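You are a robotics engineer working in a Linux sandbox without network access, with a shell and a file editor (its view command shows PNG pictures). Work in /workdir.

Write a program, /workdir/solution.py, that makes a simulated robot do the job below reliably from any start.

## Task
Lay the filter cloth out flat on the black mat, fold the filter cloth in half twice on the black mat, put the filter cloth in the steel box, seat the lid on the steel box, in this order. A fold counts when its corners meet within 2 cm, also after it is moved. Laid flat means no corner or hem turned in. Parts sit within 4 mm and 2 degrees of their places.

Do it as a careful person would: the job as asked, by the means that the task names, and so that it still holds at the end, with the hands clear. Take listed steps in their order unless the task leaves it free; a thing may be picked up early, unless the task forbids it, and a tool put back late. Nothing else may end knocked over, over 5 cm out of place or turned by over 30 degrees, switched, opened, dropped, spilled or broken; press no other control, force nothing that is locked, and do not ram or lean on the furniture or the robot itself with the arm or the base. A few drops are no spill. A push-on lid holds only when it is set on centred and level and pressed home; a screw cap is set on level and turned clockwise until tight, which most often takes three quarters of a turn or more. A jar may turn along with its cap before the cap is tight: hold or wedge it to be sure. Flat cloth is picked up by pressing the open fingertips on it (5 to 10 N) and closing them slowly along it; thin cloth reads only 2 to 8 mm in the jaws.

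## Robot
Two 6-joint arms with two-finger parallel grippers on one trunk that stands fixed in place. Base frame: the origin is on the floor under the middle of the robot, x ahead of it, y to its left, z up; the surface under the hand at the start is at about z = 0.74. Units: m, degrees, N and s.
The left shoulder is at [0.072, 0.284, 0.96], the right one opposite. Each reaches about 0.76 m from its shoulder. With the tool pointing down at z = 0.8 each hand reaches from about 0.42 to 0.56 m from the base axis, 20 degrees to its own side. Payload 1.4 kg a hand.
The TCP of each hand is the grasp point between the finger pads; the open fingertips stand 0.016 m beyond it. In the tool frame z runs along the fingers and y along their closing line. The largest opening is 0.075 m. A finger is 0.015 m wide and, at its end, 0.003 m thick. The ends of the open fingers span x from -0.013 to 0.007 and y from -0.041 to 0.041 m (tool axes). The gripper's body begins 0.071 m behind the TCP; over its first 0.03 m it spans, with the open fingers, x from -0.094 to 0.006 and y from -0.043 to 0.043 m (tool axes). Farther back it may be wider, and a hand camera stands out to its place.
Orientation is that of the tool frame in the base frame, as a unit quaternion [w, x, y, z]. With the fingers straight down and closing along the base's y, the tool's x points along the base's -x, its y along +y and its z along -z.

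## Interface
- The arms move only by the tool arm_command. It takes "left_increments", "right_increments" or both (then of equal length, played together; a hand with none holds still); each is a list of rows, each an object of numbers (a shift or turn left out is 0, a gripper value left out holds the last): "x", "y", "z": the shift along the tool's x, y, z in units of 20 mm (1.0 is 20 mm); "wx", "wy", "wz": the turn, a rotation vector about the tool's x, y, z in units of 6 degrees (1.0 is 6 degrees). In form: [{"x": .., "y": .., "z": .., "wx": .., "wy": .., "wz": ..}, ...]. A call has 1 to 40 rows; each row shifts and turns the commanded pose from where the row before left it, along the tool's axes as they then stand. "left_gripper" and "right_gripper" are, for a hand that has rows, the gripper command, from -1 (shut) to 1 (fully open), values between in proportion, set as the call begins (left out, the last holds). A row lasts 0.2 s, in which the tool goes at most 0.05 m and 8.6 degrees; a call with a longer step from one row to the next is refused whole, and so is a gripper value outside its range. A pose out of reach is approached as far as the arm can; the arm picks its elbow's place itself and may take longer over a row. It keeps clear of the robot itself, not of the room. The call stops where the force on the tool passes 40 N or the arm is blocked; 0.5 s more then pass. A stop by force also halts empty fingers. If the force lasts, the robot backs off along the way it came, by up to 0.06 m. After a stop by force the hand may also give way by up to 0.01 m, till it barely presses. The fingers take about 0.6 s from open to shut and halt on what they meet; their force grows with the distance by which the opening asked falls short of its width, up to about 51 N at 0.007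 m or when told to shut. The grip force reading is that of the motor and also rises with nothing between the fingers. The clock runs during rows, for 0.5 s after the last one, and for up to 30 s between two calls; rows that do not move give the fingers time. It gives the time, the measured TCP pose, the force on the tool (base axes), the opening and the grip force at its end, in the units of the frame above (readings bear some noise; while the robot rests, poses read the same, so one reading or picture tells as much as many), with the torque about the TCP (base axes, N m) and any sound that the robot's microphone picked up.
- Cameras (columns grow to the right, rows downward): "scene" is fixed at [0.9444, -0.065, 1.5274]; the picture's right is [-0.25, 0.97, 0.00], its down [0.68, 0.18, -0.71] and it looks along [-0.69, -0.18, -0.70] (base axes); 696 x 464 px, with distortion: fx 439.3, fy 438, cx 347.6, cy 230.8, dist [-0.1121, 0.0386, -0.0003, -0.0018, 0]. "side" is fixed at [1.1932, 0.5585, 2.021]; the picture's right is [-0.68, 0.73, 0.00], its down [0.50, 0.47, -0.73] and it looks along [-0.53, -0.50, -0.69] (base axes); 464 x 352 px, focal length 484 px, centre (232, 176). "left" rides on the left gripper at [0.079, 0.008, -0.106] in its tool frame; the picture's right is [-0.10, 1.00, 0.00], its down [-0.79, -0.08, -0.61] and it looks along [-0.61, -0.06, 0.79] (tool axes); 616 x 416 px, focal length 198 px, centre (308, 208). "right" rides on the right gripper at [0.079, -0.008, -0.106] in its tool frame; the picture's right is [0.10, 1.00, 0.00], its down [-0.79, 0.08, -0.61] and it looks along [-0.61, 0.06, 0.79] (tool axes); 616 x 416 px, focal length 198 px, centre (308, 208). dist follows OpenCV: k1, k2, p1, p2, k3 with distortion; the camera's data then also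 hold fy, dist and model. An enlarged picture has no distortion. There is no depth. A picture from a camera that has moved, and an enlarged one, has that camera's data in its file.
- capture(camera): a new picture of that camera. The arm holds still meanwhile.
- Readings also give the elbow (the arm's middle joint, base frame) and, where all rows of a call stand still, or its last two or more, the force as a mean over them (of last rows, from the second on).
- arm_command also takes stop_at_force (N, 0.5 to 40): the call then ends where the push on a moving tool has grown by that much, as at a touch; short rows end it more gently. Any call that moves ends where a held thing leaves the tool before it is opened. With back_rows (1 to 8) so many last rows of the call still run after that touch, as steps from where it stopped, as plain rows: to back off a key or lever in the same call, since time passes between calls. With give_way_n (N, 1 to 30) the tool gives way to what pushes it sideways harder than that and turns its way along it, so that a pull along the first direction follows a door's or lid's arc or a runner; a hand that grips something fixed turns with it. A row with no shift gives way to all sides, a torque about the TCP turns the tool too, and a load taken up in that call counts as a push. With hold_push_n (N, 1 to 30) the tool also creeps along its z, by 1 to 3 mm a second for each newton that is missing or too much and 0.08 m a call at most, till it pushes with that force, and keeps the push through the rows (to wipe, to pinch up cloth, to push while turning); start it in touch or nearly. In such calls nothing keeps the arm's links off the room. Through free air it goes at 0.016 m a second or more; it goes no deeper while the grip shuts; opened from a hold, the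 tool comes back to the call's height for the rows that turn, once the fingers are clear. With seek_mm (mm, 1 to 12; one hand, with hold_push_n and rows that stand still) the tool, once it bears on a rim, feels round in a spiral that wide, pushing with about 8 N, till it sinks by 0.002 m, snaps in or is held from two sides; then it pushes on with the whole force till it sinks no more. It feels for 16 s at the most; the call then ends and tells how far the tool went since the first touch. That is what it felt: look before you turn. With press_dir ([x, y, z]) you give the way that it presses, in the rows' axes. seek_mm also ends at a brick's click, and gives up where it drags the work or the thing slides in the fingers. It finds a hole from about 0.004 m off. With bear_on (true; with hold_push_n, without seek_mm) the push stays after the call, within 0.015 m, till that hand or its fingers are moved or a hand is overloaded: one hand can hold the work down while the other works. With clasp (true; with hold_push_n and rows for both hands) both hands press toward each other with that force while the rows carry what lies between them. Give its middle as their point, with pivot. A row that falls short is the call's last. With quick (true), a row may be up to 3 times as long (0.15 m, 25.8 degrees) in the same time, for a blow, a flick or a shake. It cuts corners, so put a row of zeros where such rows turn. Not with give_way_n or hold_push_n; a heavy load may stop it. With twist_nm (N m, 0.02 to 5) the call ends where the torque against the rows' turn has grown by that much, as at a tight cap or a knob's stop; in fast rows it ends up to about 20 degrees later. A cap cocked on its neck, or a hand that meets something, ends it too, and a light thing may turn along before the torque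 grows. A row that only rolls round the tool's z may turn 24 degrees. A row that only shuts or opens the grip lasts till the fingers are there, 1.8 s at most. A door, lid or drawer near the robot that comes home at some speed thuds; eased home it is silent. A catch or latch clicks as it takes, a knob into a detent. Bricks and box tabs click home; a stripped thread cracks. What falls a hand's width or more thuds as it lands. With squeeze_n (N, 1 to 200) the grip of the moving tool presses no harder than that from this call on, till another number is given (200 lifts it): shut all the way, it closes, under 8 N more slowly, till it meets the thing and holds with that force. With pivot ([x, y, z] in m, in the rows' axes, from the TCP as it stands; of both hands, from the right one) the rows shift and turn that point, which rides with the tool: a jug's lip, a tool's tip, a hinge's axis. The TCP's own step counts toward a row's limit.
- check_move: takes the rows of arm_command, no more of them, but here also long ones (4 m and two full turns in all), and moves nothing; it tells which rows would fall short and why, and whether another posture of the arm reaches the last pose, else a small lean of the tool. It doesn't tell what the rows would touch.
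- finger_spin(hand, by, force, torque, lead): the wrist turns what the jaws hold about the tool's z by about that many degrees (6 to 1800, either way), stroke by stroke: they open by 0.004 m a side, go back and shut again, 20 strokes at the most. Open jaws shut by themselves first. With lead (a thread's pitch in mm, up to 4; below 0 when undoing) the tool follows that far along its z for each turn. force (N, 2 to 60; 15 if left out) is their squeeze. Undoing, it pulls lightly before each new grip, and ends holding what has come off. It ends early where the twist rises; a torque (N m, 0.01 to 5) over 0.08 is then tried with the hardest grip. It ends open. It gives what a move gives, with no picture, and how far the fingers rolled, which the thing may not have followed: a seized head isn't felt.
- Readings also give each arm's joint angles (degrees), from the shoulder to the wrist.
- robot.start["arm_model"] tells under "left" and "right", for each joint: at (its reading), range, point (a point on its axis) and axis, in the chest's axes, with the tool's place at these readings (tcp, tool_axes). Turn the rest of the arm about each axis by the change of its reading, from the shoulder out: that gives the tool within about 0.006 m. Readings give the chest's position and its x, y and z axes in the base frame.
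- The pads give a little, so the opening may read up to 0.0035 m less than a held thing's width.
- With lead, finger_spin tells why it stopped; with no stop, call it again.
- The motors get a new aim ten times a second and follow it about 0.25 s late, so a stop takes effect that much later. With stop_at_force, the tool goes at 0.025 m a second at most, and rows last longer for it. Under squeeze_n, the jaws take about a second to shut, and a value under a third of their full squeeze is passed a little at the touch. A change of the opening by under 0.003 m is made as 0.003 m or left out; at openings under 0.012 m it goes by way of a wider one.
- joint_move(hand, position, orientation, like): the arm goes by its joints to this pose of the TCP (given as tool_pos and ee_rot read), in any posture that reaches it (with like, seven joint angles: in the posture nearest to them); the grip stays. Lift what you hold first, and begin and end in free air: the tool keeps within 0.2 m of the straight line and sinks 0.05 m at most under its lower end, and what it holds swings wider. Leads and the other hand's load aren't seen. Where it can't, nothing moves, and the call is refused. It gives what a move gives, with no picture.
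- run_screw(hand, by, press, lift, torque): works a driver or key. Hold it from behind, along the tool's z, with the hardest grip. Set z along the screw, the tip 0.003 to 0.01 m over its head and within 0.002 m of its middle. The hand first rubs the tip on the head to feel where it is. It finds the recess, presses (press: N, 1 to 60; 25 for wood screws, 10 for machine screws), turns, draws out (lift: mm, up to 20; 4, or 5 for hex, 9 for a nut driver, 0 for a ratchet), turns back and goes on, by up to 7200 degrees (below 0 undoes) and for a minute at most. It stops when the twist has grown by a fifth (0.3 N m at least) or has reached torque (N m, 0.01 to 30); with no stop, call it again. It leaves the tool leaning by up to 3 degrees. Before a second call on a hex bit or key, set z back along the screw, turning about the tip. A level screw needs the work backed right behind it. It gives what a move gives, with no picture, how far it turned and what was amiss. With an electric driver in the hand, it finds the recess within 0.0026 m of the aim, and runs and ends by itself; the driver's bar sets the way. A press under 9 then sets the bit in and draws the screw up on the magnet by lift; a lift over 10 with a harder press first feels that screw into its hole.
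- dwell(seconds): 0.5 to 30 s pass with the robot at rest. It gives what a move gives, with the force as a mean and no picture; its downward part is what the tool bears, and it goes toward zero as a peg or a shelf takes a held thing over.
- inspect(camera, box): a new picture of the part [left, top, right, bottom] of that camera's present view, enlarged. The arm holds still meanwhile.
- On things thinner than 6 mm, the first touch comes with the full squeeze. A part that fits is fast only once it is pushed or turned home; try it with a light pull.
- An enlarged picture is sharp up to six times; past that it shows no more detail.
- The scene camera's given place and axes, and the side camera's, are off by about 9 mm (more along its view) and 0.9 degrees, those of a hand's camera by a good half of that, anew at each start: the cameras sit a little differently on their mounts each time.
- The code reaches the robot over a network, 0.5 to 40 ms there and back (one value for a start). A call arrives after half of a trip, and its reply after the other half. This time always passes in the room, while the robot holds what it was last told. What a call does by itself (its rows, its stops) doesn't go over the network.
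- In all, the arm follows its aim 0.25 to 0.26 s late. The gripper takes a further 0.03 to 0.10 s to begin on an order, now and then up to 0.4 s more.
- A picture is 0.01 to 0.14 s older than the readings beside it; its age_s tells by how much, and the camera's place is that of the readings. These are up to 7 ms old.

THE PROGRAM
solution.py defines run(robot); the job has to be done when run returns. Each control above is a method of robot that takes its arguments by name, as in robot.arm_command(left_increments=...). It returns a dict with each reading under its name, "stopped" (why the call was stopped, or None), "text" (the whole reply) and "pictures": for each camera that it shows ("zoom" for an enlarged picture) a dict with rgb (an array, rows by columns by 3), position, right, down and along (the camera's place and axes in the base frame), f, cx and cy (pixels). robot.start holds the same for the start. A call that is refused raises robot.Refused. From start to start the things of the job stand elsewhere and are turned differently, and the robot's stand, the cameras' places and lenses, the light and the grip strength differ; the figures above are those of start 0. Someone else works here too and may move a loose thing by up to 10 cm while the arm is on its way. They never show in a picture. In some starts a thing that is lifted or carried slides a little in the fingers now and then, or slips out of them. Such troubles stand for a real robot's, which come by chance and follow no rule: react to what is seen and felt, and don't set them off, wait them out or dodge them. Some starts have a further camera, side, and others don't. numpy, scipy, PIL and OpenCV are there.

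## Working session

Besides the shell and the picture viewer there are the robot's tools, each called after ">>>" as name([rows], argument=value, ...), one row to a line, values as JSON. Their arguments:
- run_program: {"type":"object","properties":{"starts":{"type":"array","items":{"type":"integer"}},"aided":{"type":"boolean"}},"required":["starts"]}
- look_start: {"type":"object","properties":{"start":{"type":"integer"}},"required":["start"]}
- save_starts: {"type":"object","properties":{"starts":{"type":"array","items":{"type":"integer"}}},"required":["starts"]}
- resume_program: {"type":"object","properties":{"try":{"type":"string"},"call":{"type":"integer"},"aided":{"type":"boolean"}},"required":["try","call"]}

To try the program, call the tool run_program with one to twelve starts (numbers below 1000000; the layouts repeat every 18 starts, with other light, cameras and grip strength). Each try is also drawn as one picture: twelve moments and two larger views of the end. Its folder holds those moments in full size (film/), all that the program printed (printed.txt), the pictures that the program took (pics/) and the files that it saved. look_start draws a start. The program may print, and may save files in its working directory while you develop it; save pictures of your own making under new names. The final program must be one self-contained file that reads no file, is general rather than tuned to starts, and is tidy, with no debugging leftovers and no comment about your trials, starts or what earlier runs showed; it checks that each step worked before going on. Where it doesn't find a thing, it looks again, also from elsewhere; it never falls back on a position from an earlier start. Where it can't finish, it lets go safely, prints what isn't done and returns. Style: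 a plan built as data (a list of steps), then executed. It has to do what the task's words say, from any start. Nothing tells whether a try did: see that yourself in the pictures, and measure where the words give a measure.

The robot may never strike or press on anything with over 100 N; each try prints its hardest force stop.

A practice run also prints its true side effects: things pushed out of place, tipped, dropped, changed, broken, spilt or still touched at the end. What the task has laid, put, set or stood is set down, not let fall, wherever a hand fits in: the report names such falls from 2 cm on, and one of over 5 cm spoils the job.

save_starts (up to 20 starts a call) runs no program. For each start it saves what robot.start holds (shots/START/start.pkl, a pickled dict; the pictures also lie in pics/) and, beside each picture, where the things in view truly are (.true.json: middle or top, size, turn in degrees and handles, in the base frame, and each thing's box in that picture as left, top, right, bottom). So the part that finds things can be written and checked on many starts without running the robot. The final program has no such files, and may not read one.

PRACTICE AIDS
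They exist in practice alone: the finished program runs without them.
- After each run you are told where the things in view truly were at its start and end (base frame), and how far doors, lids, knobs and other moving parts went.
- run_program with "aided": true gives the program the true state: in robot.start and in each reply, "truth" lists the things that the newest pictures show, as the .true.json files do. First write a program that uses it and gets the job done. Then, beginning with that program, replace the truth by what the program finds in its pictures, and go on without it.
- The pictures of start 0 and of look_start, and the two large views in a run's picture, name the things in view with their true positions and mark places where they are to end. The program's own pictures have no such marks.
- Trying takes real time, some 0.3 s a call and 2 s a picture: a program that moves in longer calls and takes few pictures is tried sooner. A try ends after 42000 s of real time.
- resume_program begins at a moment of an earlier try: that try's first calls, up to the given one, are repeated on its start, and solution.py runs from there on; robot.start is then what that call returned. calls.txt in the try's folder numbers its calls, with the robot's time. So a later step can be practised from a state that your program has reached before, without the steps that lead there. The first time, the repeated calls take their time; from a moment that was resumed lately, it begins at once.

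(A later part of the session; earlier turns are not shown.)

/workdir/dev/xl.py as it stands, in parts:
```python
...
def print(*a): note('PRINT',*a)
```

```bash
cd /workdir; cat dev/build.py dev/xs.py dev/xc.py dev/load.py; ls dev | tr '\n' ' '; nproc; free -g
```

```text
# build.py exp.py [run_dir call]...  -> dev solution ; build.py final -> final solution
import sys,glob,pickle,base64,zlib
src=''.join(open(f).read() for f in sorted(glob.glob('/workdir/src/[a-y]_*.py')))
if sys.argv[1]=='final':
    out=''.join(l for l in (src+open('/workdir/src/z_run.py').read()).splitlines(True) if not l.lstrip().startswith(('note(','stage(','stage_')))
else:
    res=None
    if len(sys.argv)>2:
        R=[]
        for run,n in zip(sys.argv[2::2],map(int,sys.argv[3::2])):
            D=pickle.load(open(f'/workdir/runs/{run}/log.pkl','rb'))
            st={k:v for k,v in D['start'].items() if k not in('pictures','text')}; T={t['name']:t for t in st.get('truth') or []}
            for e in D['log']:
                if e['n']<=n: st.update({k:v for k,v in e['reply'].items() if k not in('pictures','text')}); T.update({t['name']:t for t in e['reply'].get('truth') or []})
            st['truth']=list(T.values())
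            if 'mat' not in st: st['mat']=next((t for t in D['start'].get('truth',[]) if t['name']=='black mat'),None)
            R.append((n,D['states'][n],st))
        res=base64.b64encode(zlib.compress(pickle.dumps(R))).decode()
    out=src+open('/workdir/dev/harness.py').read()+f'RESUME={res!r}\n'+open('/workdir/dev/xl.py').read()+open('/workdir/dev/xc.py').read()+open('/workdir/dev/xs.py').read()+open(sys.argv[1]).read()
compile(out,'s','exec');open('/workdir/solution.py','w').write(out)
REC=[]; RNG=[np.random.default_rng(0)]
def stage_fold(tag,scoops):
    rig=SPY[0].rig; snap(rig,tag,np.mean([s.hand.tip for s in scoops],0)*[1,1,0]+[0,0,MAT_Z+.03],.2,[s.hand for s in scoops])
def vary(s,**k):
    for a,v in k.items(): setattr(s,a,v[RNG[0].integers(len(v))] if isinstance(v,tuple) else v)
    s.aim_at(s.xy); return s
def stage_scoop(tag,scoops):
    spy=SPY[0]
    for s in scoops:
        if isinstance(s,LinePinch): continue
        if tag=='down':
            s.rec=dict(kind=getattr(s,'name',type(s).__name__),hand=s.hand.name,**{k:getattr(s,k) for k in 'xy bisector inward layers opening step lead slide press narrowest tilt facing swing middle pinch'.split()}); REC.append(s.rec); spy.extra=REC
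        d=s.rec[tag]=dict(pose=s.hand.pose(),w=s.hand.width,F=s.hand.force.copy(),q=s.hand.q.copy(),n=spy.n)
        if tag!='ready' and (s.layers>1 or tag!='shut'):
            spy.inspect(camera=s.hand.name,box=[218,120,398,242]); d['pic']=spy.n
            if spy.truth: d['C']=to_mat(spy,fresh_truth('filter cloth')['own_corners'])
            if tag in('held','high') and 'C' in d:
                t,A=d['pose']; k=np.argsort(norm(d['C']-t,axis=1))[:s.layers]; r=s.rec
                note(f"   {tag} {r['kind']} {s.hand.name[0]} sw{np.degrees(s.swing):.0f} op{s.opening*1e3:.0f} st{s.step*1e3:.1f} ld{s.lead*1e3:.0f} sl{s.slide} | w{s.hand.width*1e4:.0f} z{(t[2]-MAT_Z)*1e3:.0f} pinch {(s.pinch-s.xy)@s.inward*1e3:.0f} tool",(d['C'][k]-t)@A)
def caught(s):
    d=s.rec.get('high') or s.rec['held']; t,A=d['pose']; k=np.argsort(norm(d['C']-t,axis=1))[:s.layers]; L=(d['C'][k]-t)@A
    return (d['C'][k][:,2]>t[2]-.006).all() and (np.abs(L[:,1])<.007).all()
def undo(rig,scoops):
    home={s:s.pinch-((s.pinch-s.xy)@s.inward-.015)*s.inward for s in scoops}
    rig.line({s.hand:[s.pose(.004,home[s],1)] for s in scoops},speed=.06)
    rig.grip({s.hand:.016 for s in scoops})
    rig.line({s.hand:[s.pose(.005,home[s]-.024*s.inward),s.pose(.04,home[s]-.024*s.inward)] for s in scoops},speed=.08)
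def flat_truth(job):
    t=fresh_truth('filter cloth'); C=to_mat(SPY[0],t['own_corners']); D=np.sort([norm(C[i]-C[j]) for i in range(4) for j in range(i)])
    note('flaw',float(flaw(job.cloth,job.site)))
    return t['lies_open']>=.97 and D[0]>.3 and job.cloth.quad(job.site.ahead) is not None
def attempt(job,name,act,focus,look=True):
    note('####',name,1); ok=True
    try: act(job)
    except (Failed,job.rig.robot.Refused) as e: print(f'{name}: {e}'); ok=False
    if look or not ok: free_hands(job); job.look(focus)
    return ok
def corners_now():
    return to_mat(SPY[0],fresh_truth('filter cloth')['own_corners'])-[0,0,MAT_Z]
def snap(rig,tag,point,margin=.12,hands=()):
    n=SPY[0].n+1; rig.fixed_views([point],margin)
    for h in hands: rig.glance(h)
    C=corners_now(); note('  snap',tag,f'pic{n}',C,'D',np.sort([norm(C[i]-C[j]) for i in range(4) for j in range(i)]),'tips',*[h.tip-[0,0,MAT_Z] for h in rig.hands],'w',[round(h.width*1e4) for h in rig.hands])
def resumed_job(spy,rig,focus=MAT_FOCUS):
    job=Job(rig); job.box=true_square(spy,'steel box',BOX_HALF,BOX_RIM); job.lid=true_lid(); job.lid.half=LID_HALF; job.lid.height=max(job.lid.height,.008)
    hands=[rig.look(h.name) for h in rig.hands]; steel=rig.fixed_views([at(STEEL_FOCUS)],0.28)
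    job.views=hands+rig.fixed_views([at(focus)],.25); job.cloth=cloth_outline(job.views); job.track(steel+hands)
    return job
import sys,pickle,json,time,glob
for f in sorted(glob.glob('/workdir/src/[a-y]_*.py')): exec(compile(open(f).read(),f,'exec'))
np.set_printoptions(precision=3,suppress=True,linewidth=200)
class Log:
    """views of a logged run"""
    def __init__(s,name):
        s.D=pickle.load(open(f'/workdir/runs/{name}/log.pkl','rb')); s.log=s.D['log']; s.by={e['n']:e for e in s.log}
    def survey(s,n):
        k=min(k for k in s.D['states'] if k>=n); sv=Survey.__new__(Survey); sv.__dict__.update(pickle.loads(s.D['states'][k]['survey'])); sv.fixed={k:{**v,'rgb':np.zeros(v['rgb'],np.uint8)} for k,v in getattr(sv,'fixed',{}).items()}; return sv
    def pics(s): return [(e['n'],e['name'],e['args']['camera']) for e in s.log if e['name'] in('capture','inspect')]
    def view(s,n,register=True):
        e=s.by[n]; cam=e['args']['camera']; p=dict(next(iter(e['reply']['pictures'].values())))
        p['rgb']=cv2.imdecode(np.frombuffer(p['rgb'],np.uint8),1)[:,:,::-1]
        sv=s.survey(n); v=sv.view(cam,p)
        if cam in HANDS and register:
            if e['name']=='capture': v.registered=sv.register(v)
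            else:
                m=max(k for k,nm,c in s.pics() if k<n and nm=='capture' and c==cam); w=s.view(m); v.place,v.axes=w.place,w.axes
        v.hidden=s.rig(n,sv).hidden(v)
        return v
    def rig(s,n,sv=None):
        st=dict(s.D['start'])
        for e in s.log:
            if e['n']<=n: st.update({k:v for k,v in e['reply'].items() if k.startswith(('left_','right_'))})
        r=type('R',(),dict(start=st)); return Rig(r,sv or s.survey(n))
    def looks(s):
        'groups of pictures taken without a move between'
        out=[];cur=[]
        for e in s.log:
            if e['name'] in('capture','inspect'): cur.append(e['n'])
            elif cur: out.append(cur);cur=[]
        return out+([cur] if cur else [])
    def rounds(s):
        return [ns for ns in s.looks() if s.by[ns[0]]['name']=='inspect' and s.by[ns[-1]]['name']=='capture' and len(ns)>=3]
    def corners(s,ns):
        T=next((t for t in map(s.truth,ns) if t),None); return None if T is None else s.to_mat(T['own_corners'])
    def truth(s,n,name='filter cloth'):
        T=s.by[n]['reply'].get('truth') or []; return next((t for t in T if t['name']==name),None)
    def to_mat(s,p):
        m=s.D['extra']['mat'] if s.D.get('extra') else next(t for t in s.D['start']['truth'] if t['name']=='black mat')
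        return (np.array(p,float)-[m['top'][0],m['top'][1],0])@about_z(rad(m['yaw']+90))
def sheet(ims,cols,out='/workdir/dev/t.png',w=None):
    if w: ims=[cv2.resize(i,(w,int(round(w*i.shape[0]/i.shape[1]))),interpolation=cv2.INTER_AREA) for i in ims]
    H=max(i.shape[0] for i in ims); W=max(i.shape[1] for i in ims)
    ims=[np.pad(i,((0,H-i.shape[0]),(0,W-i.shape[1]),(0,0))) for i in ims]
    while len(ims)%cols: ims.append(np.zeros_like(ims[0]))
    cv2.imwrite(out,np.vstack([np.hstack(ims[k:k+cols]) for k in range(0,len(ims),cols)])[:,:,::-1])
def top(v,o=None,C=None,low=(-.26,-.24),high=(.24,.46),cs=True):
    g=TABLE_GRID; im=np.ascontiguousarray(g.draw(v,v.rgb,MAT_Z+.001).astype(np.uint8))
    P=lambda p:tuple(int(round(k)) for k in g.cell(p)[::-1])
    if o is not None and len(o.points):
        cv2.polylines(im,[np.int32(np.round(g.cell(o.points)[:,::-1]))],True,(0,255,0),1)
        for c in (o.corners if cs else []):
            cv2.line(im,P(c.xy),P(c.xy+.02*c.inward),(0,255,255),1); cv2.putText(im,f'{c.doubt:.0f}',P(c.xy-.015*c.inward),0,.45,(255,255,0) if c.doubt<4 else (0,200,255))
    if C is not None:
        for i,p in enumerate(C): cv2.circle(im,P(p),4,(255,0,0),1)
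    a,b=g.cell(low).astype(int),g.cell(high).astype(int)
    return np.ascontiguousarray(im[a[0]:b[0],a[1]:b[1]])
an1.py an10.py an11.py an12.py an13.py an14.py an15.py an16.py an17.py an18.py an19.py an2.py an20.py an21.py an22.py an23.py an24.py an25.py an26.py an27.py an28.py an29.py an3.py an30.py an31.py an32.py an33.py an34.py an35.py an36.py an37.py an38.py an4.py an40.py an41.py an42.py an43.py an44.py an45.py an46.py an47.py an48.py an49.py an5.py an50.py an51.py an52.py an53.py an54.py an55.py an56.py an57.py an58.py an59.py an6.py an60.py an61.py an62.py an7.py an8.py an9.py base0.py build.py caldata.pkl calls.py calres.pkl cond.py dry.py dry15.py dry16.py dry18.py dry19.py dry20.py ed.py fake.py harness.py k1.py k2.py k3.py k4.py k5.py k6.py k7.py kin.py last.sh lay.py limits.pkl load.py m_scene0.png m_scene1.png m_scene2.png mean_left.png mean_right.png mont.py open_a.pkl open_b.pkl p1.py p2.py p3.py pl.py pl2.py pn.py q1.py q2.py q3.py q4.py q5.py q6.py sh.py sh2.py sol_030.py solution_x17.py src_026 src_029 src_030 src_032 src_corner_folds src_hang_f2 t.png t1.png t2.png tile.py tk.py tk2.py vis0.py x1.py x10.py x11.py x12.py x13.py x14.py x15.py x16.py x17.py x18.py x19.py x2.py x20.py x3.py x4.py x5.py x6.py x7.py x8.py x9.py xc.py xl.py xp.py xs.py 2
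               total        used        free      shared  buff/cache   available
Mem:               3           0           3           0           0           3
Swap:              0           0           0
```

```bash
cd /workdir; cat dev/cond.py; grep -E "####|quad|== area|taut" runs/033_start20/notes.txt | cut -c1-230 | head -70
```

```text
import sys,re
for run in sys.argv[1:]:
    out=[]; 
    for l in open(f'/workdir/runs/{run}/notes.txt'):
        m=re.match(r'\[(\d+) (\d+)s\] (.*)',l)
        if not m: out.append(l.rstrip()[:100]); continue
        n,t,s=m.groups()
        if s.startswith('####'):
            w=s.split(); tag={'spread':'S','lay':'M' if 'corners' in s else 'S','find':'F','make':'P','put':'BOX','seat':'LID'}.get(w[1],'F2' if 'again' in s else 'F1'); cur=f'{tag}@{n}'; out.append(cur)
        elif s.startswith('== area'):
            o=re.search(r'open ([\d.]+)',s); D=re.search(r'D (\[.*\])',s)
            if o:
                D=eval(D.group(1)); out[-1]+=f'={float(o.group(1))*100:.0f}'+(f'{D[:2]}' if out[-1].startswith('F1') else f'{D}' if out[-1].startswith(('F2','BOX')) else '')
        elif s.startswith('PRINT'): out[-1]+='<'+s.split(': ')[-1][:28]+'>'
        elif 'aim failed' in s: out[-1]+='(aim)'
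        elif s.startswith('!!') and 'out of reach' not in s: out[-1]+='{'+s[3:50]+'}'
        elif s.startswith('taut'): out[-1]+='h'
        elif s.strip().startswith('held'): out[-1]+='.'
    print(run[3:],' '.join(out).replace(', ',','))
[12 13s] #### find the box and the lid 1
[26 22s] == area 0.0265 open 0.270 top 0.788 [[-64, 402, 1], [-25, 284, -1], [-64, 212, -1], [-222, 347, -1]] D [82, 124, 167, 190, 207, 208]
[26 22s] #### spread the cloth out 1
[48 56s] == area 0.0333 open 0.360 top 0.778 [[-160, 36, 1], [47, -28, 15], [9, -45, 16], [-111, 176, 2]] D [42, 148, 188, 217, 252, 258]
[48 56s] #### spread the cloth out 2
[69 87s] == area 0.0318 open 0.360 top 0.775 [[-171, 222, 2], [66, 28, 21], [36, -108, 5], [-45, -58, 9]] D [95, 140, 141, 307, 307, 390]
[69 87s] #### spread the cloth out 3
[90 119s] == area 0.0443 open 0.480 top 0.776 [[-62, 52, 1], [-175, 214, -1], [-78, 0, 14], [120, 3, 5]] D [56, 189, 198, 198, 235, 363]
[90 119s] #### spread the cloth out 4
[106 141s] taut 0.274 flips [np.False_, np.False_] [-15, -16]
[119 155s] == area 0.0798 open 0.780 top 0.761 [[-158, -79, 2], [-194, 193, 2], [48, 133, 5], [-25, -164, 5]] D [158, 249, 274, 296, 306, 395]
[119 155s] #### spread the cloth out 5
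[135 176s] taut 0.296 flips [np.True_, np.True_] [16, 8]
[148 191s] == area 0.1035 open 0.980 top 0.751 [[99, -136, 4], [102, 181, 8], [-220, 185, 2], [-214, -122, 8]] D [307, 313, 317, 322, 438, 453]
[148 191s] quad sides [316, 315, 328, 329] bulge [2, 7, 6, 4] blunt [8, 0, 2, 22] angle [88, 98, 89, 84]
[148 191s] #### spread the cloth out 6
[164 212s] taut 0.297 flips [np.True_, np.True_] [9, -2]
[177 228s] == area 0.1030 open 0.980 top 0.752 [[-245, -126, 0], [-209, 189, 1], [113, 153, 4], [70, -153, 8]] D [309, 316, 317, 324, 441, 454]
[177 228s] quad sides [317, 323, 321, 320] bulge [3, 3, 2, 4] blunt [0, 5, 12, 3] angle [95, 90, 91, 88]
[177 228s] #### spread the cloth out 7
[209 270s] taut 0.307 flips [np.False_, np.False_] [0, 9]
[222 283s] == area 0.1044 open 0.990 top 0.752 [[-222, -137, 5], [-214, 176, 1], [102, 181, 4], [94, -129, 8]] D [310, 313, 316, 316, 434, 454]
[222 283s] quad sides [319, 323, 322, 326] bulge [2, 4, 7, 3] blunt [8, 5, 11, 7] angle [95, 91, 91, 83]
[222 283s] quad sides [319, 323, 322, 326] bulge [2, 4, 7, 3] blunt [8, 5, 11, 7] angle [95, 91, 91, 83]
[222 283s] quad sides [319, 323, 322, 326] bulge [2, 4, 7, 3] blunt [8, 5, 11, 7] angle [95, 91, 91, 83]
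[222 283s] #### lay its corners flat 1
[243 309s] == area 0.1031 open 0.980 top 0.755 [[-209, -143, 5], [-214, 176, 1], [102, 181, 4], [99, -125, 4]] D [306, 309, 316, 319, 434, 449]
[243 309s] quad sides [320, 319, 319, 327] bulge [3, 2, 8, 5] blunt [6, 5, 17, 6] angle [95, 92, 84, 87]
[243 309s] quad sides [320, 319, 319, 327] bulge [3, 2, 8, 5] blunt [6, 5, 17, 6] angle [95, 92, 84, 87]
[243 309s] quad sides [320, 319, 319, 327] bulge [3, 2, 8, 5] blunt [6, 5, 17, 6] angle [95, 92, 84, 87]
[243 309s] #### spread the cloth out 8
[278 354s] taut 0.269 flips [np.True_, np.True_] [4, 0]
[291 372s] == area 0.1008 open 0.950 top 0.758 [[96, -161, 1], [112, 141, 10], [-206, 169, 1], [-208, -138, 16]] D [303, 305, 307, 319, 425, 447]
[291 372s] quad sides [326, 308, 304, 312] bulge [2, 3, 7, 18] blunt [4, 8, 3, 24] angle [86, 92, 87, 74]
[291 372s] #### spread the cloth out 9
[307 392s] taut 0.298 flips [np.True_, np.True_] [5, 2]
[319 408s] == area 0.1048 open 0.990 top 0.753 [[-234, -120, 8], [-207, 183, 11], [106, 175, 1], [83, -142, 9]] D [304, 313, 318, 318, 436, 450]
[319 408s] quad sides [321, 327, 320, 324] bulge [2, 3, 3, 3] blunt [18, 2, 11, 6] angle [90, 91, 90, 92]
[319 408s] #### spread the cloth out 10
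[370 460s] == area 0.1043 open 0.980 top 0.754 [[-234, -122, 8], [-205, 181, 12], [106, 174, 1], [78, -143, 8]] D [304, 311, 313, 318, 430, 451]
[370 460s] quad sides [323, 327, 318, 330] bulge [2, 5, 10, 2] blunt [17, 2, 10, 11] angle [91, 90, 91, 82]
```

```bash
cd /workdir; cat dev/an61.py; cat dev/an62.py; sed -n '/def look/,$p' src/d_motion.py; python3 dev/cond.py $(ls runs|grep ^033) | cut -c1-420
```

```text
# tips after hem lays and mends
import sys,re,numpy as np,glob
R=[]
for f in sorted(sum((glob.glob(f'/workdir/runs/{p}*/notes.txt') for p in sys.argv[1:]),[])):
    prev=None; laid=None; flips=None
    for l in open(f):
        if '####' in l: laid=None; tag=l
        m=re.search(r'taut [\d.]+ flips \[(.*?)\]',l)
        if m: flips=['True' in x for x in m[1].split(',')]
        m=re.search(r'\]    (laid|mended) ([lr] w.*)',l)
        if m: laid=(m[1],re.findall(r'([lr]) w(\d+) z(-?\d+) pinch (-?\d+) tool (\[\[.*?\]\])',m[2]))
        m=re.search(r'== area [\d.]+ open ([\d.]+).*?(\[\[.*?\]\])',l)
        if m:
            C=np.array(eval(m[2]),float)
            if laid and float(m[1])>.94:
                for j,(h,w,z,p,T) in enumerate(laid[1]):
                    T=np.array(eval(T))[0]
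                    if np.linalg.norm(T)>40: continue
                    if laid[0]=='laid': k=int((C[:,:2]@[-1,1 if h=='l' else -1]).argmax())
                    else: k=int(np.linalg.norm(C-prev,axis=1).argmax())
                    a,b=C[(k+1)%4],C[k-1]; short=np.mean([np.linalg.norm((C[k]-a)[:2]),np.linalg.norm((C[k]-b)[:2])])
                    R.append((laid[0],k%2,int(flips[j]) if laid[0]=='laid' else 0,T[2],int(w),T[0],T[1],C[k,2],short,prev[k,2],f.split('/')[3],l.split(' ')[0]))
            prev=C
for r in sorted(R): print('%-6s weak%d flip%d depth %3d w%d lat %3d y %3d -> z %2d side %3.0f (z before %2d) %s %s'%r)
# an62.py tag runs.. : rectified zooms of hem corners after F1 (tag=F1) or F2/BOX, with true corners
exec(open('/workdir/dev/load.py').read())
import re
ims=[]; want=sys.argv[1]
for run in sys.argv[2:]:
    L=Log(run); tag=''; k=0
    for l in open(f'runs/{run}/notes.txt'):
        if '####' in l: tag='F2' if 'again' in l else 'F1' if 'in half' in l else 'BOX' if 'put the' in l else 'x'
        m=re.search(r'== area.*?(\[\[.*?\]\])',l)
        if m: C=np.array(eval(m[1]))/1e3+[0,0,MAT_Z]
        m=re.search(r'zooms (\d+) (\[.*\])',l)
        if m and tag==want:
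            n=int(m[1]); xy=np.array(eval(m[2]))/1e3
            for j in range(3):
                v=L.view(n+j); P=v.project(C); c=v.project(at(xy,.005)); s=v.focal[0]*.05/norm(at(xy)-v.place)
                c=c*.6+.4*v.project(at(xy*.7+.3*C[:,:2].mean(0),.005)) if want=='F1' else c
                M=np.array([[120/s,0,120-c[0]*120/s],[0,120/s,120-c[1]*120/s]]); im=cv2.warpAffine(np.ascontiguousarray(v.rgb),M,(240,240),flags=cv2.INTER_AREA)
                im=np.clip((im/255.)**1.5*300,0,255).astype(np.uint8)
                for i,p in enumerate(P): q=tuple(int(x) for x in M@np.r_[p-.5,1]); cv2.circle(im,q,2,(255,0,0),-1); cv2.putText(im,str(i),(q[0]+4,q[1]),0,.4,(255,0,0))
                cv2.putText(im,f'{run[9:]} {n+j}',(2,12),0,.45,(0,255,0)); ims.append(im)
sheet(ims,6)
    def look(self, camera):
        """A new picture; that of a hand camera is fitted to the mat."""
        for pause in (0, 1.0):
            if pause:
                self.rest(pause)
            view = self.survey.view(camera, self.robot.capture(camera=camera)['pictures'][camera])
            view.registered = camera not in HANDS or self.survey.register(view)
            if view.registered:
                break
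        view.hidden = self.hidden(view)
        return view

    def glance(self, hand):
        """A new picture of a hand's camera, placed by the arm's readings alone."""
        return self.survey.view(hand.name, self.robot.capture(camera=hand.name)['pictures'][hand.name])

    def zoom(self, view, points, margin=0.0):
        """An enlarged picture, from where the view was taken, of the part round these points."""
        spots = np.array([point + margin * np.array([x, y, 0]) for point in points for x in (-1, 1) for y in (-1, 1)])
        pixels, size = view.project(spots), np.array(view.rgb.shape[1::-1])
        span = size * np.clip((np.ptp(pixels, axis=0) / size).max(), 1 / 6, 1)
        corner = np.clip((pixels.min(0) + pixels.max(0) - span) / 2, 0, size - span)
        box = [int(n) for n in np.r_[corner, corner + span]]
        close = self.survey.view(view.camera, self.robot.inspect(camera=view.camera, box=box)['pictures']['zoom'])
        close.place, close.axes = view.place, view.axes
        close.hidden = self.hidden(close)
        return close

    def fixed_views(self, points, margin=0.0):
        """Enlarged pictures of these points from the cameras that stand in the room."""
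        return [self.zoom(self.survey.view(*start), points, margin) for start in self.survey.fixed.items()]

    def close_views(self, hands, points, margin):
        """Enlarged pictures of these points from the cameras in the room and those of these hands."""
        return self.fixed_views(points, margin) + [self.zoom(self.look(hand.name), points, margin) for hand in hands]
_start19 F@12=28 S@26.=45 S@47..h=100 M@76.=100 F1@97=51[4,8] F2@152..=25[8,13,14,16,16,18] BOX@188.<virtual>=21[8,13,19,23,24,25] S@222.=34 S@247..h=50 S@276..h=51 S@309..h=99 S@337..h=99 F1@369=50[17,20]
_start20 F@12=27 S@26.=36 S@48.=36 S@69.=48 S@90..h=78 S@119..h=98 S@148..h=98 S@177...h=99 M@222.=98 S@243..{stopped in row 4 (right hand): the held thing l}.h=95 S@291..h=99 S@319..{stopped in row 3 (left hand): the held thing le}..=98
_start22 F@13=27 S@27.=47 S@48..h=50 S@78..h=100 S@108..h=99 S@141..h=100 S@169..h=100 S@203..h=99 S@231..h=98 M@265.=95 S@286..h=98 S@314.=33 S@337..h=61
_start23 F@12=29 S@26.=34 S@47....h=52 S@92..h=99 M@121..=100 M@155   File "solution.py",line 2331,in run     try: experiment(spy,rig,resumed)          ~~~~~~~~~~^^^^^^^^^^^^^^^^^^^   File "solution.py",line 2445,in experiment     note('LEFT UNDONE',[s.name for s in execute(Job(rig),plan)])                                         ~~~~~~~^^^^^^^^^^^^^^^   File "solution.py",line 2242,in execute     step.act(job)     ~
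_start25 F@12=30 S@26.=33 S@47..h=97 S@76..h=100 M@104..=100 M@138.=100 F1@159=51[9,16] F2@218..=26[6,13,15,17,18,19] BOX@255.<virtual>=22[9,12,13,13,17,17] BOX@289.<a layer was left behind>=23[9,14,15,16,20,25] BOX@316.<a layer was left behind>=24[11,18,21,28,29,38] BOX@343.<a layer was left behind>=25[15,18,22,31,32,45] BOX@370.<a layer was left behind>=25[18,22,24,35,37,50]
_start27 F@12=33 S@26.=44 S@50...h=48 S@92..h=97 S@120..h=99 S@151..h=99 M@183.=97 F1@204{stopped in row 2 (left hand): the held thing le}{stopped in row 3 (right hand): the force on the}=50[15,23] F2@315..=27[12,14,20,20,22,23] BOX@356.<a layer was left behind>=28[8,17,18,28,42,43]
_start28 F@12=27 S@26.=37 S@47..h=69 S@74....h=78 S@131=78 S@141{stopped in row 15 (right hand): the arm was blo}=78 S@151..h=90 S@181..h=97 S@211..h=99 M@241.=100 F1@262=48[5,15] F2@321..=25[9,15,16,20,24,29] BOX@360.=26[10,13,17,18,21,23]
_start30 F@12=28 S@26..=36 S@60..h=78 S@91..h=97 M@122.=99 F1@143{stopped in row 3 (left hand): the force on the }<the cloth was lost on the wa>=95[293,320] S@170..h=99 F1@204=51[10,11] F2@259..=25[9,9,11,11,20,21] BOX@296.<a layer was left behind>=27[9,17,19,21,23,25] BOX@323.<a layer was left behind>=30[11,21,40,40,42,46] BOX@350.{stopped in row 9 (right hand): the force on the}.<a layer was left behind>=30[11,20,4
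_start31 F@12=25 S@26.=35 S@47..h=47 S@76..h=93 S@103..h=99 S@131..h=95 S@159..h=99 M@190..=100 F1@227=50[9,12] F2@278..=26[4,12,12,13,14,15] BOX@314.=26[4,9,12,12,16,24] LID@346<the lid is no longer where i>=26 LID@361=26
_start32 F@12=29 S@26.=34 S@50..h=64 S@79..h=48 S@111....=49 S@165{stopped in row 3 (right hand): the held thing l}...h=50 S@210.=33 S@231..h=63 S@263..h=99 F1@291=50[11,15] F2@346...=27[8,11,13,17,22,22]
_start33 F@12=22 S@26.=40 S@47..h=61 S@76..h=98 F1@106=51[14,24] F2@161..<a layer was left behind>=47[19,22,305,307,312,313] F2@201..<a layer was left behind>=48[11,22,304,305,311,313] F2@239..=26[8,9,12,19,20,22] BOX@276.=23[8,12,18,20,21,23] LID@308=24
_start35 F@12=29 S@26.=40 S@47..h=75 S@77..h=98 S@108..h=100 M@136.=98 S@157..h=99 F1@185=51[4,15] F2@240..=26[8,9,9,13,14,15] BOX@276.=25[7,11,12,18,23,23] LID@308=25
```

```bash
cd /workdir; python3 dev/an61.py 033 030 031 032 029 2>&1 | cut -c1-110 | awk '{print}' | head -150
```

```text
laid   weak0 flip0 depth -19 w19 lat   4 y   0 -> z  4 side 320 (z before 11) 033_start22 [169
laid   weak0 flip0 depth -14 w18 lat   5 y   0 -> z  5 side 315 (z before  0) 033_start20 [222
laid   weak0 flip0 depth  -7 w15 lat   0 y  -1 -> z  1 side 312 (z before  1) 033_start22 [231
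laid   weak0 flip0 depth  -7 w16 lat   2 y  -1 -> z  1 side 317 (z before  1) 029_start4 [137
laid   weak0 flip0 depth  -6 w17 lat   1 y  -1 -> z  6 side 309 (z before  9) 033_start27 [151
laid   weak0 flip0 depth  -5 w16 lat   1 y  -1 -> z  1 side 318 (z before  1) 033_start35 [136
laid   weak0 flip0 depth  -4 w19 lat -11 y   0 -> z 20 side 303 (z before 26) 033_start25 [76
laid   weak0 flip0 depth   4 w18 lat   7 y -11 -> z  1 side 301 (z before 11) 030_start12 [226
laid   weak0 flip1 depth -28 w17 lat   8 y   1 -> z  1 side 316 (z before 12) 033_start19 [76
laid   weak0 flip1 depth -24 w19 lat  -3 y   1 -> z  1 side 311 (z before  2) 033_start31 [131
laid   weak0 flip1 depth -20 w19 lat  -4 y  -1 -> z  1 side 323 (z before  1) 029_start9 [108
laid   weak0 flip1 depth -20 w20 lat   3 y  -1 -> z  2 side 323 (z before  8) 033_start32 [291
laid   weak0 flip1 depth -18 w18 lat   1 y  -1 -> z  1 side 324 (z before  3) 033_start19 [337
laid   weak0 flip1 depth -18 w19 lat   0 y   4 -> z  1 side 325 (z before  4) 033_start22 [108
laid   weak0 flip1 depth -16 w17 lat   1 y   2 -> z  8 side 313 (z before 11) 033_start27 [183
laid   weak0 flip1 depth -16 w17 lat  10 y   0 -> z  2 side 317 (z before  1) 029_start10 [106
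laid   weak0 flip1 depth -16 w19 lat   3 y  -1 -> z  2 side 319 (z before  1) 029_start7 [135
laid   weak0 flip1 depth -15 w17 lat  -4 y   0 -> z  9 side 310 (z before  9) 033_start27 [120
laid   weak0 flip1 depth -11 w15 lat  -2 y   0 -> z  7 side 301 (z before  4) 030_start5 [144
laid   weak0 flip1 depth -11 w16 lat   0 y   0 -> z  1 side 320 (z before  1) 029_start2 [105
laid   weak0 flip1 depth -11 w18 lat -14 y   0 -> z  0 side 317 (z before  4) 033_start20 [177
laid   weak0 flip1 depth -11 w18 lat  -1 y  -2 -> z 13 side 308 (z before  2) 029_start13 [76
laid   weak0 flip1 depth -10 w17 lat   2 y   2 -> z  1 side 311 (z before  1) 033_start22 [314
laid   weak0 flip1 depth  -9 w16 lat  -4 y   1 -> z  8 side 319 (z before 12) 030_start9 [280
laid   weak0 flip1 depth  -9 w17 lat   0 y  -1 -> z  1 side 317 (z before  6) 033_start25 [104
laid   weak0 flip1 depth  -9 w17 lat   1 y  -1 -> z  1 side 313 (z before  4) 033_start20 [291
laid   weak0 flip1 depth  -9 w18 lat  -1 y   2 -> z  1 side 322 (z before  5) 029_start12 [140
laid   weak0 flip1 depth  -9 w19 lat  -4 y   1 -> z  1 side 312 (z before  2) 033_start31 [190
laid   weak0 flip1 depth  -8 w18 lat  -6 y  -1 -> z  2 side 315 (z before  5) 033_start20 [148
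laid   weak0 flip1 depth  -8 w18 lat  -3 y   0 -> z  1 side 315 (z before  4) 033_start19 [369
laid   weak0 flip1 depth  -7 w15 lat   3 y   0 -> z  6 side 316 (z before  3) 033_start33 [106
laid   weak0 flip1 depth  -6 w16 lat   0 y   1 -> z 13 side 313 (z before  1) 033_start23 [121
laid   weak0 flip1 depth  -5 w17 lat   5 y  -2 -> z  9 side 317 (z before  1) 030_start5 [255
laid   weak0 flip1 depth  -5 w22 lat   9 y  -1 -> z 16 side 301 (z before  1) 033_start22 [265
laid   weak0 flip1 depth  -4 w16 lat   1 y   0 -> z  2 side 318 (z before  1) 033_start35 [185
laid   weak0 flip1 depth  -4 w18 lat -10 y  -1 -> z  6 side 282 (z before  6) 029_start12 [109
laid   weak0 flip1 depth  -4 w19 lat   5 y  -1 -> z 11 side 311 (z before  1) 033_start28 [241
laid   weak0 flip1 depth  -3 w18 lat   3 y  -1 -> z 10 side 314 (z before  1) 029_start14 [125
laid   weak0 flip1 depth  -3 w18 lat   7 y  11 -> z  6 side 314 (z before  1) 029_start13 [104
laid   weak0 flip1 depth  -2 w14 lat   4 y   1 -> z  1 side 316 (z before  1) 033_start22 [203
laid   weak0 flip1 depth  -2 w16 lat   2 y   0 -> z  5 side 318 (z before  1) 033_start30 [204
laid   weak0 flip1 depth  -2 w23 lat  12 y  12 -> z  1 side 320 (z before  2) 033_start35 [108
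laid   weak0 flip1 depth  -1 w16 lat   0 y   1 -> z  6 side 310 (z before  0) 033_start28 [211
laid   weak0 flip1 depth  -1 w17 lat  -3 y   1 -> z  8 side 311 (z before  1) 033_start20 [319
laid   weak0 flip1 depth  -1 w17 lat   5 y  -1 -> z 11 side 312 (z before  1) 033_start22 [141
laid   weak0 flip1 depth  -1 w20 lat   0 y  -2 -> z 10 side 319 (z before  1) 029_start15 [181
laid   weak0 flip1 depth   0 w19 lat   4 y  -2 -> z 12 side 303 (z before  1) 033_start31 [159
laid   weak0 flip1 depth   1 w25 lat  -7 y  13 -> z  9 side 312 (z before  1) 029_start5 [171
laid   weak1 flip0 depth -27 w21 lat  18 y -12 -> z 23 side 293 (z before  9) 030_start12 [226
laid   weak1 flip0 depth -13 w17 lat  -5 y  -1 -> z  4 side 321 (z before  8) 033_start22 [169
laid   weak1 flip0 depth  -7 w24 lat  18 y  -8 -> z -1 side 305 (z before  9) 033_start22 [231
laid   weak1 flip0 depth  -6 w17 lat  -1 y   1 -> z  1 side 306 (z before  9) 033_start27 [151
laid   weak1 flip0 depth  -5 w19 lat   2 y   0 -> z  1 side 316 (z before 11) 033_start25 [76
laid   weak1 flip0 depth  -4 w18 lat   1 y   0 -> z  1 side 315 (z before  1) 033_start20 [222
laid   weak1 flip0 depth  -3 w18 lat   1 y   0 -> z  1 side 316 (z before  1) 033_start35 [136
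laid   weak1 flip0 depth  13 w22 lat  -7 y  23 -> z -23 side 313 (z before  4) 029_start4 [137
laid   weak1 flip1 depth -26 w20 lat   0 y   0 -> z -1 side 314 (z before  3) 029_start2 [105
laid   weak1 flip1 depth -25 w21 lat   7 y   1 -> z  1 side 313 (z before 17) 030_start5 [255
laid   weak1 flip1 depth -20 w19 lat   6 y  -1 -> z  1 side 313 (z before 10) 029_start9 [108
laid   weak1 flip1 depth -19 w19 lat   4 y  -2 -> z  1 side 324 (z before  6) 033_start22 [108
laid   weak1 flip1 depth -19 w20 lat   3 y   0 -> z  1 side 322 (z before  8) 029_start15 [181
laid   weak1 flip1 depth -19 w20 lat   3 y   0 -> z  1 side 324 (z before  7) 033_start32 [291
laid   weak1 flip1 depth -18 w18 lat  -5 y   0 -> z  1 side 321 (z before  8) 033_start20 [177
laid   weak1 flip1 depth -18 w19 lat  11 y -19 -> z 16 side 306 (z before  4) 033_start20 [291
laid   weak1 flip1 depth -17 w20 lat   6 y   0 -> z  1 side 320 (z before 12) 033_start19 [337
laid   weak1 flip1 depth -16 w17 lat   2 y  -1 -> z  1 side 319 (z before  5) 033_start35 [108
laid   weak1 flip1 depth -14 w19 lat   2 y  -1 -> z  3 side 318 (z before 10) 030_start9 [280
laid   weak1 flip1 depth -12 w19 lat  -6 y   0 -> z  5 side 322 (z before  7) 033_start30 [204
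laid   weak1 flip1 depth -11 w24 lat   4 y   0 -> z 10 side 310 (z before  3) 033_start25 [104
laid   weak1 flip1 depth -10 w14 lat   5 y  -1 -> z  1 side 323 (z before  5) 033_start35 [185
laid   weak1 flip1 depth -10 w22 lat  -3 y  -2 -> z 10 side 310 (z before  4) 033_start23 [121
laid   weak1 flip1 depth -10 w23 lat  -1 y   0 -> z  9 side 310 (z before  5) 033_start27 [120
laid   weak1 flip1 depth -10 w24 lat -23 y -11 -> z 16 side 298 (z before  7) 033_start22 [314
laid   weak1 flip1 depth  -9 w18 lat  18 y  -2 -> z  8 side 313 (z before  1) 033_start33 [106
laid   weak1 flip1 depth  -9 w19 lat  -1 y  -2 -> z  6 side 318 (z before 11) 029_start12 [140
laid   weak1 flip1 depth  -9 w23 lat   2 y   0 -> z  8 side 313 (z before  4) 029_start7 [135
laid   weak1 flip1 depth  -9 w23 lat   2 y   0 -> z  9 side 312 (z before  4) 029_start10 [106
laid   weak1 flip1 depth  -9 w24 lat   0 y  -2 -> z  8 side 310 (z before  5) 033_start20 [148
laid   weak1 flip1 depth  -7 w21 lat   1 y   0 -> z  9 side 297 (z before  1) 030_start5 [144
laid   weak1 flip1 depth  -7 w22 lat  -3 y   0 -> z 11 side 309 (z before 10) 033_start20 [319
laid   weak1 flip1 depth  -5 w22 lat  -2 y  -1 -> z  9 side 312 (z before  3) 033_start22 [203
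laid   weak1 flip1 depth  -4 w22 lat  -2 y  -4 -> z 12 side 311 (z before  5) 033_start19 [76
laid   weak1 flip1 depth  -3 w17 lat  11 y  -1 -> z  9 side 312 (z before  1) 033_start19 [369
laid   weak1 flip1 depth  -3 w17 lat  11 y   0 -> z  8 side 310 (z before -1) 033_start27 [183
laid   weak1 flip1 depth  -3 w19 lat   4 y   0 -> z  8 side 311 (z before  5) 033_start22 [141
laid   weak1 flip1 depth  -2 w19 lat   3 y   1 -> z  7 side 311 (z before  1) 033_start30 [122
laid   weak1 flip1 depth  -2 w23 lat  -3 y  -3 -> z 14 side 303 (z before  1) 029_start5 [171
laid   weak1 flip1 depth  -1 w20 lat   2 y   1 -> z 12 side 310 (z before  1) 033_start22 [265
laid   weak1 flip1 depth   0 w18 lat   1 y  -2 -> z  7 side 309 (z before  1) 029_start13 [104
laid   weak1 flip1 depth   0 w21 lat   0 y   8 -> z 12 side 309 (z before  1) 029_start13 [76
laid   weak1 flip1 depth   0 w22 lat  -8 y   1 -> z 16 side 310 (z before  3) 033_start28 [241
laid   weak1 flip1 depth   2 w18 lat -17 y  -3 -> z  8 side 310 (z before  1) 033_start28 [211
laid   weak1 flip1 depth   3 w24 lat  -3 y   2 -> z 16 side 310 (z before  2) 029_start14 [125
laid   weak1 flip1 depth   7 w19 lat   3 y  -7 -> z 15 side 305 (z before  1) 033_start31 [190
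laid   weak1 flip1 depth   7 w24 lat  -5 y  10 -> z 16 side 285 (z before  1) 033_start31 [159
laid   weak1 flip1 depth   9 w22 lat  -1 y  -8 -> z 16 side 305 (z before  1) 033_start31 [131
laid   weak1 flip1 depth  24 w24 lat  21 y  21 -> z  2 side 262 (z before  1) 029_start12 [109
mended weak0 flip0 depth -10 w29 lat   1 y  -1 -> z 15 side 287 (z before 16) 033_start22 [286
mended weak0 flip0 depth  -6 w23 lat   0 y   1 -> z  5 side 314 (z before  5) 033_start20 [243
mended weak0 flip0 depth  -4 w23 lat  -7 y   1 -> z  5 side 313 (z before  8) 033_start27 [204
mended weak0 flip0 depth   2 w22 lat  -5 y   1 -> z  1 side 313 (z before  1) 033_start35 [157
mended weak1 flip0 depth -20 w18 lat   3 y   0 -> z  7 side 319 (z before 10) 033_start23 [155
mended weak1 flip0 depth -19 w18 lat   1 y  -1 -> z 14 side 314 (z before 16) 033_start28 [262
mended weak1 flip0 depth -18 w19 lat   2 y  -1 -> z  8 side 320 (z before 13) 033_start25 [159
mended weak1 flip0 depth -14 w18 lat   1 y   4 -> z 10 side 319 (z before 12) 033_start19 [97
mended weak1 flip0 depth -13 w19 lat   2 y   0 -> z  4 side 321 (z before 15) 033_start31 [227
mended weak1 flip0 depth -12 w16 lat   5 y  -1 -> z 10 side 317 (z before  7) 033_start30 [143
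mended weak1 flip0 depth  -5 w14 lat   0 y   0 -> z 13 side 317 (z before 10) 033_start25 [138
```

```bash
cd /workdir; python3 dev/an62.py F1 033_start19 033_start27 033_start33 033_start35 2>&1 | tail -3; python3 -c "
import cv2; print(cv2.imread('/workdir/dev/t.png').shape)"
```

```text
(1200, 1440, 3)
```

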